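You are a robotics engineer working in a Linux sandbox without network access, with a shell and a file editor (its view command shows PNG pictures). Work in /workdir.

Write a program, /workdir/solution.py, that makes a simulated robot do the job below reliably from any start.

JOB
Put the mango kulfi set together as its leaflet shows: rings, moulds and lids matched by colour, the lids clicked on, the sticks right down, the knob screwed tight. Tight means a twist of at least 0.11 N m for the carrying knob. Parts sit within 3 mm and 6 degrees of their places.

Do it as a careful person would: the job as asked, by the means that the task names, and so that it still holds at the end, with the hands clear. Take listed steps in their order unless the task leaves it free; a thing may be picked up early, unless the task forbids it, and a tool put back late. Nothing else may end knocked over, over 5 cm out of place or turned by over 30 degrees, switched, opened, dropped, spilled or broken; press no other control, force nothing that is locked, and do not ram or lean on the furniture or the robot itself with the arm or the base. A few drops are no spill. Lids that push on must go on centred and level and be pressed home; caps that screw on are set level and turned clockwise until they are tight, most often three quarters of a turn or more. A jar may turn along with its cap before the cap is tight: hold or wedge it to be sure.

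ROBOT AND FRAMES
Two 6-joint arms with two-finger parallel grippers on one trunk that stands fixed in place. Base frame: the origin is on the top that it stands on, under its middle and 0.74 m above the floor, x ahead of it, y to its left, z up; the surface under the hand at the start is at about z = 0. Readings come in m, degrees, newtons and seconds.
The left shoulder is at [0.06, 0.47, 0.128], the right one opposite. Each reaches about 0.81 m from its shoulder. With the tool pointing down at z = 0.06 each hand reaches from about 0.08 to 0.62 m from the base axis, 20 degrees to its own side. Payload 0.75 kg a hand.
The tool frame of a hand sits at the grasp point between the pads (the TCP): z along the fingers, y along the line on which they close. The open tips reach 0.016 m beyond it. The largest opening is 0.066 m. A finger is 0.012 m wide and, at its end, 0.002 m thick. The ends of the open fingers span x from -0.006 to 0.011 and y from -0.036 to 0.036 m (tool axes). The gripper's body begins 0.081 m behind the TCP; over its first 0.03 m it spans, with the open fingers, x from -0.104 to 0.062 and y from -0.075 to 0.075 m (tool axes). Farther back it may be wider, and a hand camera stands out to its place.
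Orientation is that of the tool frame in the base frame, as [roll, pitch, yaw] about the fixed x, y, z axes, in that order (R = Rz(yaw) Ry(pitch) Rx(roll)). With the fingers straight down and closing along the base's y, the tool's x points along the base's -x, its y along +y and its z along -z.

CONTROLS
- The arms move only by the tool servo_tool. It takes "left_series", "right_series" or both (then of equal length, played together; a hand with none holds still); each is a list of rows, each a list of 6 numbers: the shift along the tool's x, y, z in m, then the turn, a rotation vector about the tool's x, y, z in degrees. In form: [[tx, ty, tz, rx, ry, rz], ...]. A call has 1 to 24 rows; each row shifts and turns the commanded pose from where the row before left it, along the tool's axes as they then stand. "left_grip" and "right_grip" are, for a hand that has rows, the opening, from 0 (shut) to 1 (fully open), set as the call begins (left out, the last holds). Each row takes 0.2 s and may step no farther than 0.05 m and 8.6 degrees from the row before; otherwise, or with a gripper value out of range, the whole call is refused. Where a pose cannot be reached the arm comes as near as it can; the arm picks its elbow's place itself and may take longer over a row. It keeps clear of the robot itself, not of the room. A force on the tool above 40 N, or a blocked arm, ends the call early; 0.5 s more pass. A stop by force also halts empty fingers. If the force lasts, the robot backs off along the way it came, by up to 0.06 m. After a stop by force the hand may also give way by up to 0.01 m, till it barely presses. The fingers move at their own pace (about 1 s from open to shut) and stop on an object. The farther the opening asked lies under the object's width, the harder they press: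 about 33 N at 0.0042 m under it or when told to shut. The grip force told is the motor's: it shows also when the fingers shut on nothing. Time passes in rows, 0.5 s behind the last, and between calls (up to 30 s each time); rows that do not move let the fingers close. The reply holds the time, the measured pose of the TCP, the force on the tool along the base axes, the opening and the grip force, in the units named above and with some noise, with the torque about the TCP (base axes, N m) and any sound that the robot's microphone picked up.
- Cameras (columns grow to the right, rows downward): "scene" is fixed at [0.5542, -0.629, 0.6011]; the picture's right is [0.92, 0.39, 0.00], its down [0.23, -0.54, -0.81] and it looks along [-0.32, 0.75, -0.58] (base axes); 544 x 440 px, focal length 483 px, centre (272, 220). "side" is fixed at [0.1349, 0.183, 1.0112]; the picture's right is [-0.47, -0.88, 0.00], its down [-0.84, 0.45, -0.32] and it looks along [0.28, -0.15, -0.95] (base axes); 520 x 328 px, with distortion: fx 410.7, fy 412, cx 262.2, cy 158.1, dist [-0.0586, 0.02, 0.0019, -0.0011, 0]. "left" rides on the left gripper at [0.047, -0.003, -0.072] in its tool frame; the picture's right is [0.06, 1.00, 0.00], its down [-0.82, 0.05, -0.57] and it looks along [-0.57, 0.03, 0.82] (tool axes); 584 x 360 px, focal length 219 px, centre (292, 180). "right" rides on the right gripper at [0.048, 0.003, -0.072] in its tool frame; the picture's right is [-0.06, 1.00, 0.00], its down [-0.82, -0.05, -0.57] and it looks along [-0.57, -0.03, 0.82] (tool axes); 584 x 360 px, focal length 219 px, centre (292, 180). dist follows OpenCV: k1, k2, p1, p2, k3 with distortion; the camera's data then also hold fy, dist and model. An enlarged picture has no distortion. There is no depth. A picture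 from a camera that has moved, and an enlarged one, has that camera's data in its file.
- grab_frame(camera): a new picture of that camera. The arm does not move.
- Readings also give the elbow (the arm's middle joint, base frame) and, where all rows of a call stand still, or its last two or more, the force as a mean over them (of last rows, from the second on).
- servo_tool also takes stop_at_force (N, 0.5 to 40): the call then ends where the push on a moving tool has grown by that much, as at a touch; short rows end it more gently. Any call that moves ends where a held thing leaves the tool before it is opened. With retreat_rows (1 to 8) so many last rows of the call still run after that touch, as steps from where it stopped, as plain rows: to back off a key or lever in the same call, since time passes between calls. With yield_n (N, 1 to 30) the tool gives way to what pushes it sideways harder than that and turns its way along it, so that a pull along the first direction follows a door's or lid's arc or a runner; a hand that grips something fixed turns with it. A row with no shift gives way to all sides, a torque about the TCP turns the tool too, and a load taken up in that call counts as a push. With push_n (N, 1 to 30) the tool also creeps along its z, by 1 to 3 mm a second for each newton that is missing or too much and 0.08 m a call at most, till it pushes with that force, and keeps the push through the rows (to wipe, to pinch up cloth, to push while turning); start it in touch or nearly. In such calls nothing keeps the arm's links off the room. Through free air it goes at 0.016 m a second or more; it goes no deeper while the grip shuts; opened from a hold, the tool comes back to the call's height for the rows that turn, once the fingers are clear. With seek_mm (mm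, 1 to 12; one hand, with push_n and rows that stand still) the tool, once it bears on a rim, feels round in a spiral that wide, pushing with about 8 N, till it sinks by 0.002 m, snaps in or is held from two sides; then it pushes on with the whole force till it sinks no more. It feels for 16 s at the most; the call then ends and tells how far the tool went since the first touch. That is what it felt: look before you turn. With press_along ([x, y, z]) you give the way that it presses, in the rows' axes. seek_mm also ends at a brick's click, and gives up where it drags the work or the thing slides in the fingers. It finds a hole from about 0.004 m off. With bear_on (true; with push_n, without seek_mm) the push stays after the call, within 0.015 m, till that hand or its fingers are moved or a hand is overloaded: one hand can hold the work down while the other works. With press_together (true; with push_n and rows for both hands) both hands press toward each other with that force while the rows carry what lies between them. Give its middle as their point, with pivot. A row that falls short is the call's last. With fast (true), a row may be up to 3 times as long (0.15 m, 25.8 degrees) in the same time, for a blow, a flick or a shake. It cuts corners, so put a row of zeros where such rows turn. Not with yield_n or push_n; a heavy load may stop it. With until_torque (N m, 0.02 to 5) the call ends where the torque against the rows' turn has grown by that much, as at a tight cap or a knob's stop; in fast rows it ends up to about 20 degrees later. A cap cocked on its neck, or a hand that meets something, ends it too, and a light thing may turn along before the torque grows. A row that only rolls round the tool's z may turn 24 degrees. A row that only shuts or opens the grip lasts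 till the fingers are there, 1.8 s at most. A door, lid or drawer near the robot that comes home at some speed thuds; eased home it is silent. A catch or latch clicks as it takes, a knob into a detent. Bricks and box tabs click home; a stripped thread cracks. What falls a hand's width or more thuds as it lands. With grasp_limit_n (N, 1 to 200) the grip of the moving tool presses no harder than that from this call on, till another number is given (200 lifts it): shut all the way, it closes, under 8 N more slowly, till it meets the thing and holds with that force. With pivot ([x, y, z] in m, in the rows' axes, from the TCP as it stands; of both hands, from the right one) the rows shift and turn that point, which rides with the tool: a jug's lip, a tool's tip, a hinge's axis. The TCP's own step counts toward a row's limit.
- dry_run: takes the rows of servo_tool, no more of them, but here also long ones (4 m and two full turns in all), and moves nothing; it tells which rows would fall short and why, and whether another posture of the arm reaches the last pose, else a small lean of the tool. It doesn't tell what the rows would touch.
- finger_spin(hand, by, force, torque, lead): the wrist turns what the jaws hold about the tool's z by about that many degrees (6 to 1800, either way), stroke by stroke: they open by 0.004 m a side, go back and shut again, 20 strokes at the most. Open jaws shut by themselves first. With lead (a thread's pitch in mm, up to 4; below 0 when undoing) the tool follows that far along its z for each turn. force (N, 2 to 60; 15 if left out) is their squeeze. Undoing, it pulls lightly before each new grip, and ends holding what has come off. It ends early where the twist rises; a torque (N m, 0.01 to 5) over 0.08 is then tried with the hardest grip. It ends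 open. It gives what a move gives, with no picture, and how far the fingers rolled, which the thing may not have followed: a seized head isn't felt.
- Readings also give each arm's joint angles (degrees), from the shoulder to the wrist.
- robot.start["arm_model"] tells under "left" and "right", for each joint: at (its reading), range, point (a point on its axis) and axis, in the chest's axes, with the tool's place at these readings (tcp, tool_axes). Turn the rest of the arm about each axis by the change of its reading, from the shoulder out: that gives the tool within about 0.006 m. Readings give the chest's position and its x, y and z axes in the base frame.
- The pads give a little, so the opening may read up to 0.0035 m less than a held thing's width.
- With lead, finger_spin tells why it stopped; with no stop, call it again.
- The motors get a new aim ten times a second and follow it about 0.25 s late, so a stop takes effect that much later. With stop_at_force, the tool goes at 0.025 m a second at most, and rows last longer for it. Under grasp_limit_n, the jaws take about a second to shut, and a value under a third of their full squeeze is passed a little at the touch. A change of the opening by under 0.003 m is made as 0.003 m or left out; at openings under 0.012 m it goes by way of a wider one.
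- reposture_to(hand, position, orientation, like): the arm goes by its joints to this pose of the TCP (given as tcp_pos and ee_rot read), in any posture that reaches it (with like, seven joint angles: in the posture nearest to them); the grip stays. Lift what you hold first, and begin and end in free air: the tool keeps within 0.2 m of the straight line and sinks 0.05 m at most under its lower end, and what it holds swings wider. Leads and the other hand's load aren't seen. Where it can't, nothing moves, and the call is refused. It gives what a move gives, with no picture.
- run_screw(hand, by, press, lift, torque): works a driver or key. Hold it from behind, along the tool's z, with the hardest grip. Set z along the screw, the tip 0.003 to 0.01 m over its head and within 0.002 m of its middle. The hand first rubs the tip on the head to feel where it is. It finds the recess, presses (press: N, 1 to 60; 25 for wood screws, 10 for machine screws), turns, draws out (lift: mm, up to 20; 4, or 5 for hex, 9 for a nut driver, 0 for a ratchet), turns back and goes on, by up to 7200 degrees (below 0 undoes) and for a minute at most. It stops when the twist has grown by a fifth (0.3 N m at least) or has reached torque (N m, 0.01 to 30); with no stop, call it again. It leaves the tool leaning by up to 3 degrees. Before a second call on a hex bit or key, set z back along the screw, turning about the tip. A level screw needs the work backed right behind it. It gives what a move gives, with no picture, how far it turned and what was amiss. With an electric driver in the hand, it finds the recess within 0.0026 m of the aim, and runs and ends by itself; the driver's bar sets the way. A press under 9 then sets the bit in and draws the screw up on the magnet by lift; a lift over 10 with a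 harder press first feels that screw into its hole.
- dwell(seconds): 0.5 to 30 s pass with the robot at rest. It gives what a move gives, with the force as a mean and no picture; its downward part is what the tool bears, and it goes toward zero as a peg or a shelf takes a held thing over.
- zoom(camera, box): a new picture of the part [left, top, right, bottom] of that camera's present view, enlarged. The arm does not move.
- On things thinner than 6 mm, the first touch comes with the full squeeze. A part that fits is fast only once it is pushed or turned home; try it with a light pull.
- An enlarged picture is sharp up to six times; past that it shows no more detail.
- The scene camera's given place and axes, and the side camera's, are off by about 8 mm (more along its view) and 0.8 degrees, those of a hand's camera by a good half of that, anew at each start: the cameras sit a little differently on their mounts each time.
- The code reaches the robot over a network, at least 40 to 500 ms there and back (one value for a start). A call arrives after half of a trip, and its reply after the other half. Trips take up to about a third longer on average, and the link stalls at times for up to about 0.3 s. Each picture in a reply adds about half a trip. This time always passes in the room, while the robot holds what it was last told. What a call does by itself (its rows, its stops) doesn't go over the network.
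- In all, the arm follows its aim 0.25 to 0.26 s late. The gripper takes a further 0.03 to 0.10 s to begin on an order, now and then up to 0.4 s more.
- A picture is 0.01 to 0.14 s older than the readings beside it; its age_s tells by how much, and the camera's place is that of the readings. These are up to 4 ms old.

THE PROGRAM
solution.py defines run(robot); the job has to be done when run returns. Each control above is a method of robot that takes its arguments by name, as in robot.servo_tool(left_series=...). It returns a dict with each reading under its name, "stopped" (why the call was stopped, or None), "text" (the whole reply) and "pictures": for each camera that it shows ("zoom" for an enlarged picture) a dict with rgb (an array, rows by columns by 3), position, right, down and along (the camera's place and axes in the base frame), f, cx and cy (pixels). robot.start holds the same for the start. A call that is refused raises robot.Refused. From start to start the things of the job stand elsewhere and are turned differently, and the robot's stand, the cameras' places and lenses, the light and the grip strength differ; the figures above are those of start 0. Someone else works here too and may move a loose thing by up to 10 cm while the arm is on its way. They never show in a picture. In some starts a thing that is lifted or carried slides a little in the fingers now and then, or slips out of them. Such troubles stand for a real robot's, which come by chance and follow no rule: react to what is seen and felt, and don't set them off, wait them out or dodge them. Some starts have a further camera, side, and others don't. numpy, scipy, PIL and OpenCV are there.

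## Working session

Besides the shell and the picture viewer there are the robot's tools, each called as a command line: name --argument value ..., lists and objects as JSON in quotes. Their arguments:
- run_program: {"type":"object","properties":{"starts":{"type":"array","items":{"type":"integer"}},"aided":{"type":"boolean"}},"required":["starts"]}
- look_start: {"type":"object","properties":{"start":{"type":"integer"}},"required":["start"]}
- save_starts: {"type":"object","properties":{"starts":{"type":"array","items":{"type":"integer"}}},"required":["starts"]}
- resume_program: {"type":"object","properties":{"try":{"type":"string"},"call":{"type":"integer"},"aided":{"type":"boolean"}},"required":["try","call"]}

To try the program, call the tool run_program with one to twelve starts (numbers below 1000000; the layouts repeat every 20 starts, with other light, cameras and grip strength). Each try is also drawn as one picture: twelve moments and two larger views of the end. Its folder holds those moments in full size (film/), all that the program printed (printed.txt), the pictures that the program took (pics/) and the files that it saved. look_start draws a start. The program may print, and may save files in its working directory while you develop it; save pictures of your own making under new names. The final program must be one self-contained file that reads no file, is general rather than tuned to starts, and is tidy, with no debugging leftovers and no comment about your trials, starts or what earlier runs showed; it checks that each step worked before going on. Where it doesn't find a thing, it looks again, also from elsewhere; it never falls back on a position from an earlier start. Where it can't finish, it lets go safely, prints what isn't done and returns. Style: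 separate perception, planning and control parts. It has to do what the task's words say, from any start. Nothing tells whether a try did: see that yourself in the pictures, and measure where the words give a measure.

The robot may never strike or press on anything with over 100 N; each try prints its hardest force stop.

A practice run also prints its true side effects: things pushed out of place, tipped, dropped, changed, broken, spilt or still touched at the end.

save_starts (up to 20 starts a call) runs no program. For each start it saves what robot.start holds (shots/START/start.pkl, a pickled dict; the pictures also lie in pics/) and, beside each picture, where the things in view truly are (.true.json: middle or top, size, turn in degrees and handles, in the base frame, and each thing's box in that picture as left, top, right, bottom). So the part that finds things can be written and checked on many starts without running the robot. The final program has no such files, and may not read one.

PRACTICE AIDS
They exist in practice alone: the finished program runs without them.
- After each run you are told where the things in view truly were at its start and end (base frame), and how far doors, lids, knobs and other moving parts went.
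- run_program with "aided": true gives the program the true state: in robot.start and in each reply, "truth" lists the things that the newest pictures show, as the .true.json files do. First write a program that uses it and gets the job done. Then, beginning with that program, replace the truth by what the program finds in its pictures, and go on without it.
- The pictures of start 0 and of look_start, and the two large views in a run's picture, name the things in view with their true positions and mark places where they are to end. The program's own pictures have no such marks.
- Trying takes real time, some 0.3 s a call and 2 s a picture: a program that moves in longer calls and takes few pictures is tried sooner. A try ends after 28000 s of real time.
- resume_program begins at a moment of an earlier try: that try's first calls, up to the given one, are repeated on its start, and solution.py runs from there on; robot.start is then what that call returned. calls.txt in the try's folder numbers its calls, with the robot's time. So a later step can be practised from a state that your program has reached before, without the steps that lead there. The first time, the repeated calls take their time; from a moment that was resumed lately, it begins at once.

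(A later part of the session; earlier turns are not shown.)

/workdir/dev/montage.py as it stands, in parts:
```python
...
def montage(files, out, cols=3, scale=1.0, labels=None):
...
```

```bash
cd /workdir && cat src/70_skills.py
```

```text
# ======================================================================================
# Skills: what the hands do, checked by sight and touch
# ======================================================================================

POISE = 4 * MM  # how far over the mouth of its place a part is lined up
STROKE = 150 * DEG  # how far the wrist rolls to either side when it turns the knob
LIGHT = 7  # N; a squeeze that runs the knob down without rocking the stand
TWIST = 0.2  # N m; well over what makes the knob tight, and well under what turns the stand


class Skills:
    """The single actions of the job. Each raises Trouble where it has not worked."""

    def __init__(self, robot):
        self.world, self.stand = World(robot.start), Thing("stand", "steel")
        self.sight, self.planner = Sight(self.world, self.stand), Planner(self.world)
        self.arms = {hand: Arm(robot, self.world, hand) for hand in HANDS}
        self.busy = None  # the hand that has the table to itself
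        self.taken = None  # where the part that is held stood, and how it lay in the hand at first
        for hand, arm in self.arms.items():
            self.world.find_fingers(Picture(robot.start["pictures"][hand], hand, arm.joints, arm.opening))

    # ---- moving and looking

    def load(self, arm):
        return next((thing for thing in self.world.things if thing.parent == arm.hand), None)

    def travel(self, arm, goal):
        arm.follow(self.planner.route(arm.hand, goal, arm.opening))

    def station(self, arm, goal):
        """Have an idle hand stand at about a pose."""
        if np.linalg.norm(arm.miss(goal)) > 15 * MM:
            self.travel(arm, goal)

    def park(self, hand):
        self.station(self.arms[hand], view_pose(hand, PARK))

    def use(self, hand):
        """The arm for the next moves; the other one gets out of its way."""
        if self.busy != hand:
            self.park(other_hand(hand))
            self.busy = hand
        return self.arms[hand]

    def watch(self, arm, slid=None):
        """Refit the parts from a hand's picture and the other hand's side view; returns those in the former."""
        other = self.arms[other_hand(arm.hand)]
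        self.station(other, watch_pose(other.hand, self.world.pose_of(self.stand)[:3, 3]))
        return self.sight.follow([arm.picture(), other.picture()], slid)

    def survey(self, hand, things):
        """Look over one half of the table till the parts are found and the arm's errors are known."""
        arm, pictures = self.use(hand), []
        for view in VIEWS:
            self.travel(arm, view_pose(hand, view))
            pictures.append(arm.picture())
            self.sight.take_stock(pictures[-1], things)
            missing = [thing.name for thing in things if thing not in self.world.things]
            if len(pictures) >= 6 and not missing:
                return self.sight.map_table(pictures)
        self.world.strictness *= 0.85
        raise Trouble(f"not found: {', '.join(missing)}")

    def find(self, arm, thing):
        """Look for a part that is not where it was, from the viewpoints that are nearest to that place first."""
        last = self.world.pose_of(thing)[:2, 3]
        self.park(other_hand(arm.hand))
        if thing is not self.stand:
            self.world.forget(thing)
        views = [view_pose(arm.hand, view) for view in VIEWS]
        for view in sorted(views, key=lambda view: np.linalg.norm(view[:2, 3] - last)):
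            self.travel(arm, view)
            if self.sight.search(arm.picture(), [thing], ASTRAY):
                return
        if thing is not self.stand:
            self.note_seated(thing)  # the one spot that is left, and where the next look goes
        raise Trouble(f"the {thing.name} is nowhere to be seen")

    def inspect(self, arm, thing):
        """Refit a part that the hand has just let go, from more than one place if need be."""
        start = arm.tool
        for turn in (0, 30, -30):
            if turn:
                self.travel(arm, pose(start[:3, 3] + 15 * MM * UP, rotation(turn * DEG * UP) @ start[:3, :3]))
            if thing in self.watch(arm):
                return
        raise Trouble(f"the {thing.name} is not where it was put")

    # ---- taking

    def holds_well(self, arm, thing):
        return -4.5 * MM < arm.opening - GRIP_WIDTH[thing.kind] < 1 * MM

    def check_grip(self, arm, thing):
        if not self.holds_well(arm, thing):
            raise Trouble(f"the {thing.name} is not held as it should be")

    def approach(self, arm, thing, opening):
        """Get over a part and see it there; returns the tool pose at which to grip it."""
        world = self.world
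        rise = thing.height - GRIP_HEIGHT[thing.kind] + 20 * MM
        for _ in range(6):
            before = world.pose_of(thing)
            self.travel(arm, raised(self.planner.grasp(arm.hand, thing, opening, rise), rise))
            world.belief.blur(thing, doubt_on_table(thing) / 10)
            seen = self.sight.follow([arm.picture()])
            if thing not in seen:
                self.find(arm, self.stand if thing.in_set and not any(other.in_set for other in seen) else thing)
            elif np.linalg.norm(gap(before, world.pose_of(thing))[:3]) < 8 * MM:
                grasp = self.planner.grasp(arm.hand, thing, opening, rise)
                arm.follow(line(arm.tool, raised(grasp, rise - 8 * MM)))
                return grasp
        raise Trouble(f"the {thing.name} cannot be made out")

    def grip(self, arm, thing):
        """Close the fingers on a standing part; a little higher, if they close on a mould's collar."""
        opening = GRIP_WIDTH[thing.kind] + 15 * MM
        grasp = self.approach(arm, thing, opening)
        arm.grip(opening)
        arm.follow(line(arm.tool, grasp, 6 * MM), stop_at_force=15)
        for _ in range(3):
            arm.settle(grasp, sideways=1.5 * MM, upright=1.2 * MM)
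            arm.grip(0, SQUEEZE.get(thing.kind, 200))
            if self.holds_well(arm, thing):
                return
            grasp = raised(grasp, 2.2 * MM - arm.miss(grasp)[2])
            arm.grip(opening)
        raise Trouble(f"the {thing.name} cannot be gripped")

    def pick_up(self, arm, thing):
        self.grip(arm, thing)
        frame, tool, pivot = self.world.pose_of(thing), arm.tool, GRIP_HEIGHT[thing.kind]
        middle = carry(tool, carry(inverse(tool) @ frame, pivot * UP) * [1, 0, 1])
        axes = swing(UP, frame[:3, 2]) @ rotation(heading_of(tool) * UP)
        self.world.put(thing, arm.hand, pose(middle, axes) @ pose(-pivot * UP), HELD, pivot)
        self.taken, thing.on_tray = (self.world.pose_of(thing), thing.seat), False
        arm.follow(line(arm.tool, raised(arm.tool, 40 * MM), 10 * MM))
        self.check_grip(arm, thing)

    def put_back(self, arm, thing):
        """Set a held part down where it was taken from."""
        frame, seat = self.taken
        goal = self.planner.holding(arm.hand, thing, frame[:3, 3], frame @ inverse(seat))
        self.travel(arm, raised(goal, 35 * MM))
        arm.settle(raised(goal, 35 * MM), (inverse(goal) @ frame)[:3, 3])
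        arm.feel(raised(goal, -1 * MM), 10)
        self.world.put(thing, None, frame, doubt_on_table(thing))
        self.withdraw(arm)

    def slide_stand(self, arm):
        """Slide the stand, by its stud, to where both hands reach over it."""
        world = self.world
        self.park(other_hand(arm.hand))
        self.grip(arm, self.stand)
        frame, start = world.pose_of(self.stand), arm.tool
        path = self.planner.slide_path(self.sight.free_table(), frame[:3, 3])
        try:
            arm.drag([pose(place - frame[:3, 3]) @ start for place in path])
        finally:
            moved = pose((arm.tool - start)[:3, 3] * [1, 1, 0]) @ frame
            world.put(self.stand, None, moved, doubt_on_table(self.stand))
        self.withdraw(arm, 70 * MM)
        if not self.sight.search(arm.picture(), [self.stand]):
            self.find(arm, self.stand)

    # ---- placing

    def home_of(self, thing, height=0.0):
        """A point over a part's place, plumb with the mouth that the part has to enter."""
        depth = DEPTH[thing.kind]
        return carry(self.world.pose_of(thing.host), thing.home + depth * UP) + (height - depth) * UP

    def offset(self, thing):
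        """How far a part is from its place: sideways, upwards and in tilt."""
        frame, middle = self.world.pose_of(thing), thing.height / 2 * UP
        miss = carry(frame, middle) - carry(self.world.pose_of(thing.host), thing.home + middle)
        return np.hypot(*miss[:2]), miss[2], tilt_of(frame)

    def note_seated(self, thing, height=None):
        """Take it that a part is at a height over its place; by default, where it first comes to rest."""
        world, host = self.world, thing.host
        if host.kind == "mould":
            world.put(host, self.stand, world.pose_of(self.stand) @ pose(host.home), HANGING, DEPTH["mould"])
        height = RESTING.get(thing.kind, 0.0) if height is None else height
        world.put(thing, host, world.pose_of(host) @ pose(thing.home + height * UP), SEATED, thing.height / 2)

    def see_held(self, arm, thing):
        """Refit a held part and the set under it; tells whether the set is where it was."""
        self.check_grip(arm, thing)
        seen = self.watch(arm, thing)
        if thing not in seen:
            raise Trouble(f"the {thing.name} cannot be made out in the fingers")
        return any(other.in_set for other in seen)

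    def aim(self, arm, thing):
        """Hold a part over its place, and see how the two lie to each other."""
        planner, height = self.planner, DEPTH[thing.kind] + HOVER
        for _ in range(6):
            hover = raised(planner.placing(arm.hand, thing, self.home_of(thing), arm.opening, height), height)
            self.travel(arm, hover)
            if not self.see_held(arm, thing):
                self.find(arm, self.stand)
                continue
            change = gap(planner.holding(arm.hand, thing, self.home_of(thing, height), hover), hover)
            if np.linalg.norm(change[:3]) < 6 * MM and np.linalg.norm(change[3:]) < 3 * DEG:
                return
        raise Trouble(f"the {thing.name} cannot be brought over its place")

    def sits_right(self, thing, slack=3 * MM, over=0.0):
        sideways, height, tilt = self.offset(thing)
        return max(sideways, height - RESTING.get(thing.kind, 0.0) - over) < slack and tilt < 5 * DEG

    def check_seat(self, thing, *limits):
        if not self.sits_right(thing, *limits):
            raise Trouble(f"the {thing.name} does not sit right")

    def holding_at(self, arm, thing, height):
        return self.planner.holding(arm.hand, thing, self.home_of(thing, height), arm.tool)

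    def poise(self, arm, thing):
        """Hold a part just over the mouth of its place."""
        above = self.holding_at(arm, thing, DEPTH[thing.kind] + POISE)
        arm.follow(line(arm.tool, above, 4 * MM))
        arm.settle(above, (inverse(arm.tool) @ self.world.pose_of(thing))[:3, 3])

    def sink(self, arm, thing):
        """Lower a part that is in the mouth of its place till it comes to rest."""
        arm.feel(self.holding_at(arm, thing, RESTING.get(thing.kind, 0.0) - 1 * MM), 12)
        self.check_grip(arm, thing)
        arm.press(8)

    def lower(self, arm, thing):
        self.poise(arm, thing)
        self.sink(arm, thing)
        self.see_held(arm, thing)
        self.check_seat(thing, 5 * MM)

    def thread(self, arm, stick):
        """Bring a stick's tip into the hole of its lid, see that it is in, and push it right down."""
        self.world.belief.blur(stick.host, CREEP)
        for _ in range(4):
            self.poise(arm, stick)
            self.see_held(arm, stick)
            if np.hypot(*(self.world.pose_of(stick)[:2, 3] - self.home_of(stick)[:2])) < 1.3 * MM:
                break
        entered = DEPTH["stick"] - 20 * MM
        arm.feel(self.holding_at(arm, stick, entered), 12)
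        self.see_held(arm, stick)
        self.check_seat(stick, 5 * MM, entered)
        self.sink(arm, stick)

    def withdraw(self, arm, height=45 * MM):
        """Let go and take the hand straight up."""
        arm.relax()
        arm.grip(arm.opening + 14 * MM)
        arm.follow(line(arm.tool, raised(arm.tool, height), 12 * MM))
        arm.grip(FULL_OPENING)

    def place(self, arm, thing):
        """Bring a part to its place, from wherever it now is, and see that it sits there."""
        if thing.in_set:
            self.approach(arm, thing, FULL_OPENING)
            if self.sits_right(thing):
                return
        if self.load(arm) is not thing:
            self.pick_up(arm, thing)
        arm.clicked = False
        self.aim(arm, thing)
        (self.thread if thing.kind == "stick" else self.lower)(arm, thing)
        self.note_seated(thing)
        self.withdraw(arm)
        self.inspect(arm, thing)
        self.check_seat(thing)

    def press_home(self, arm, lid):
        """Press a lid that rests on its mould, harder and harder, till it has clicked down."""
        self.travel(arm, raised(self.planner.pressing(arm.hand, lid), 25 * MM))
        self.note_seated(lid)
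        self.inspect(arm, lid)
        touch = self.planner.pressing(arm.hand, lid)
        arm.grip(ASTRIDE)
        arm.follow(line(arm.tool, raised(touch, 9 * MM), 6 * MM))
        arm.settle(raised(touch, 9 * MM), FINGERTIP, sideways=1.5 * MM)
        arm.feel(raised(touch, -1 * MM), 10)
        with suppress(Stopped):
            for newtons in (8, 15, 22, 28, 32, 35, 35):
                arm.press(newtons)
                if arm.clicked and newtons > 20:
                    break
        self.note_seated(lid, 0.0)
        self.withdraw(arm, 30 * MM)
        self.inspect(arm, lid)
        if self.offset(lid)[1] > (2.5 if arm.clicked else 0.9) * MM:
            raise Trouble(f"the {lid.name} has not clicked on")

    # ---- screwing

    def stroke(self, arm, knob, firm, push):
        """Grip the knob, turn it as far as it goes, let go and look; tells whether it was tight already."""
        world, height = self.world, self.offset(knob)[1]
        arm.roll(STROKE)
        grasp = self.planner.gripping(knob, world.pose_of(knob), heading_of(arm.tool), 0)
        if np.linalg.norm(arm.miss(grasp)) > 5 * MM:
            arm.follow(line(arm.tool, grasp, 6 * MM), stop_at_force=15)
        arm.settle(grasp, PAD * [0, 1, 1])
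        arm.grip(0, 200 if firm else LIGHT)
        self.check_grip(arm, knob)
        if push:
            arm.press(5)
        angle, start, tight = arm.joints[5], arm.tool, False
        try:
            arm.roll(-STROKE, 6 * DEG if firm else 24 * DEG, until_torque=0.85 * TWIST)
            arm.relax()
        except Stopped as stop:
            if "torque" not in str(stop):
                raise
            tight = firm and height < THREAD / 2 and arm.twist(TWIST)
        turn = angle - arm.joints[5]
        arm.grip(FULL_OPENING)
        world.put(self.stand, None, pose(gap(arm.tool, start)[:3] * [0.7, 0.7, 0]) @ world.pose_of(self.stand),
                  spread((3, 3, 0), (0, 0, 4)))
        self.note_seated(knob, max(height - PITCH * turn / (2 * np.pi), 0))
        self.inspect(arm, knob)
        return tight and turn < 45 * DEG

    def tighten(self, arm, knob):
        """Turn the knob, which rests on the stud, till a fresh firm grip finds it tight."""
        self.approach(arm, knob, FULL_OPENING)
        height, stuck = self.offset(knob)[1], False
        for _ in range(18):
            tight = self.stroke(arm, knob, firm=height < 1.3 * PITCH or stuck, push=height > THREAD - PITCH / 2)
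            before, height = height, self.offset(knob)[1]
            if tight and height < 2 * PITCH:
                return self.withdraw(arm, 50 * MM)
            stuck = before - height < PITCH / 5
        raise Trouble("the knob does not get tight")

    # ---- after trouble

    def back_off(self, arm, let_go):
        """Get clear. A part that is still held is put back if it is held badly, or is of a kind to let go."""
        world, thing = self.world, self.load(arm)
        if thing and arm.opening > 0.4 * GRIP_WIDTH[thing.kind]:
            arm.relax()
            arm.follow(line(arm.tool, raised(arm.tool, 30 * MM), 10 * MM))
            if thing.kind in let_go or not self.holds_well(arm, thing):
                return self.put_back(arm, thing)
            return world.put(thing, arm.hand, arm.tool @ self.taken[1], HELD, thing.pivot)
        if thing and self.offset(thing)[0] < 10 * MM:
            self.note_seated(thing)
        elif thing:
            below = world.pose_of(thing)[:3, 3] * [1, 1, 0] + TRAY_FLOOR * UP
            world.put(thing, None, pose(below), doubt_on_table(thing))
        self.withdraw(arm)
```

```bash
cd /workdir && sed -n 150,180p runs/039_start627/calls.txt && cat montage.py | head -30 && python3 - <<'E'
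import sys,numpy as np
sys.path.insert(0,'/workdir')
from montage import montage
from PIL import Image
d='/workdir/runs/039_start627/pics/'
n=['139_left','146_left','148_right','153_left','154_right','157_left','168_left','177_left','178_right']
montage([np.array(Image.open(d+x+'.png').convert('RGB')) for x in n],'/workdir/view/slip.png',3,0.8,n)
E
```

```text
150 354.2 s grab_frame
151 356.9 s servo_tool
152 358.2 s servo_tool
153 360.6 s servo_tool
154 362.0 s servo_tool
155 362.4 s grab_frame
156 363.1 s grab_frame
157 369.1 s servo_tool
158 369.6 s grab_frame
159 371.4 s servo_tool
160 372.7 s servo_tool
161 374.9 s servo_tool
162 376.3 s servo_tool
163 378.2 s servo_tool
164 380.8 s servo_tool
165 386.2 s servo_tool
166 386.6 s grab_frame
167 387.3 s grab_frame
168 390.0 s servo_tool
169 391.5 s servo_tool
170 396.7 s servo_tool
171 399.0 s servo_tool
172 399.5 s grab_frame
173 400.2 s grab_frame
174 403.1 s servo_tool
175 404.4 s servo_tool
176 406.7 s servo_tool
177 408.1 s servo_tool
178 408.5 s grab_frame
179 409.2 s grab_frame
180 415.5 s servo_tool
import sys, numpy as np
from PIL import Image, ImageDraw
def montage(files, out, cols=3, scale=1.0, labels=None):
    ims=[Image.open(f).convert('RGB') if isinstance(f,str) else Image.fromarray(f) for f in files]
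    if scale!=1: ims=[i.resize((int(i.width*scale),int(i.height*scale)),Image.LANCZOS) for i in ims]
    w=max(i.width for i in ims); h=max(i.height for i in ims)
    rows=(len(ims)+cols-1)//cols
    M=Image.new('RGB',(w*cols,h*rows))
    for k,i in enumerate(ims):
        M.paste(i,((k%cols)*w,(k//cols)*h))
        ImageDraw.Draw(M).text(((k%cols)*w+3,(k//cols)*h+3),(labels[k] if labels else (files[k][-28:] if isinstance(files[k],str) else str(k))),fill=(255,0,255))
    M.save(out)
if __name__=='__main__':
    montage(sys.argv[4:],sys.argv[1],int(sys.argv[2]),float(sys.argv[3]))
```

View /workdir/view/slip.png

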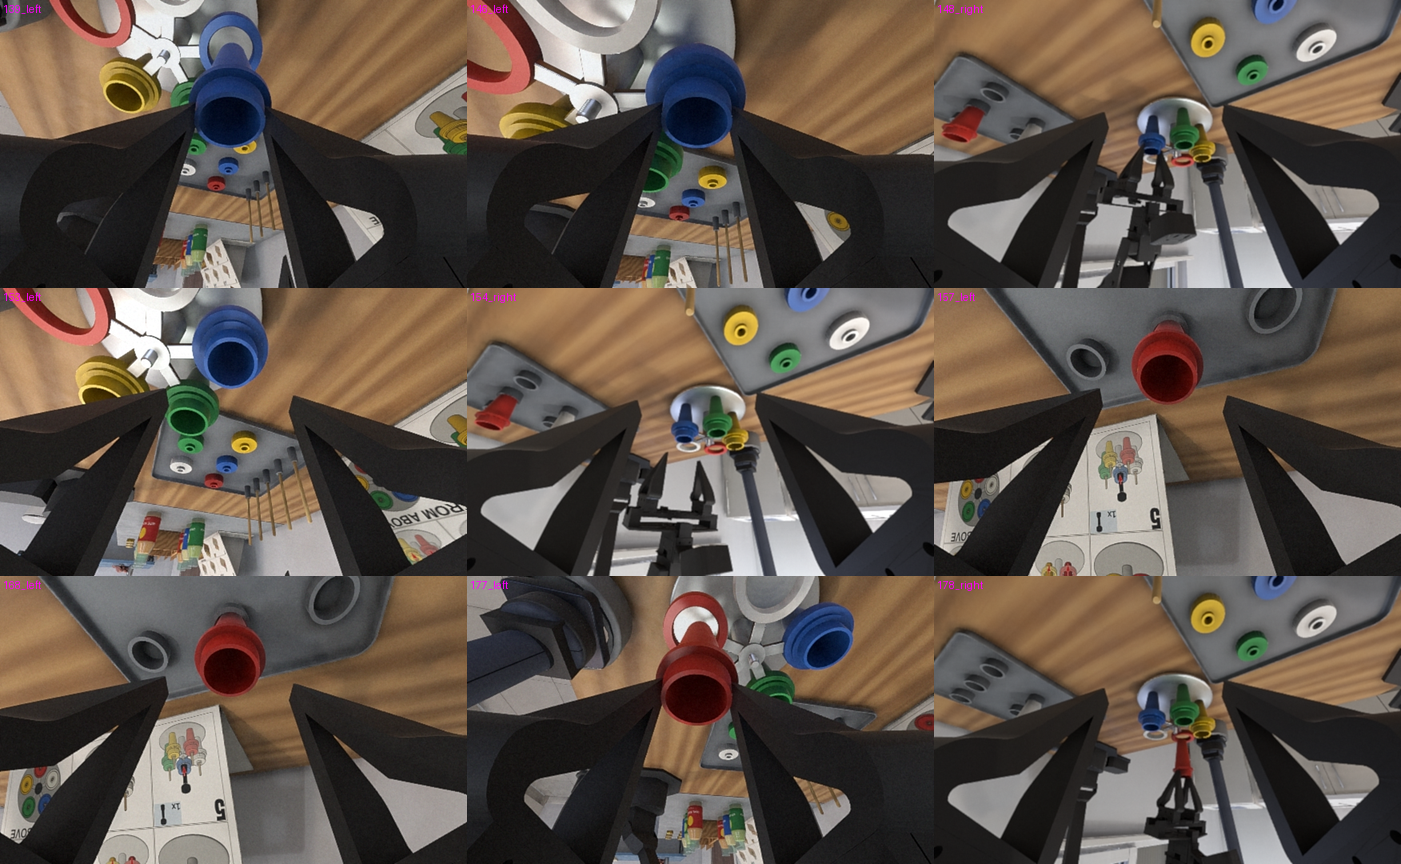

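```bash
cd /workdir && cmp solution.py runs/039_start654/solution.py && cmp solution.py runs/039_start401/solution.py && echo "same as tested"; grep -n "^import\|^from" solution.py; echo ---; grep -n -i "open(\|pickle\|truth\|imwrite\|\.save(\|np\.load\|debug\|trial\|todo\|start [0-9]" solution.py; echo ---; grep -n "print(" solution.py; sed -n 1,25p solution.py
```

```text
same as tested
8:from contextlib import suppress
9:from functools import partial
11:import cv2
12:import numpy as np
13:from scipy import ndimage
14:from scipy.spatial.transform import Rotation
---
---
1621:                print(f"Trouble: {error}.")
1678:        print(f"Not done: {', '.join(missing)}." if missing else "The set is put together.")
1687:        print(f"Giving up: {trouble}.")
"""Puts the mango kulfi set together: moulds into their rings, lids on, sticks in, knob screwed tight.

The arms' readings are some millimetres and degrees off, so the hands' cameras keep one joint estimate of the
arms' errors and of every part's pose, by fitting the parts' outlines to the edges in their pictures. The stand
is first slid to where both hands reach over it. The left hand then fits the moulds and the knob, and the right
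hand the lids and the sticks; whichever hand is idle watches from the side.
"""
from contextlib import suppress
from functools import partial

import cv2
import numpy as np
from scipy import ndimage
from scipy.spatial.transform import Rotation

MM = 1e-3
DEG = np.pi / 180
UP = np.array([0.0, 0.0, 1.0])
HANDS = ("left", "right")
SIDE = {"left": 1, "right": -1}


class Trouble(Exception):
    """A step did not work."""
```

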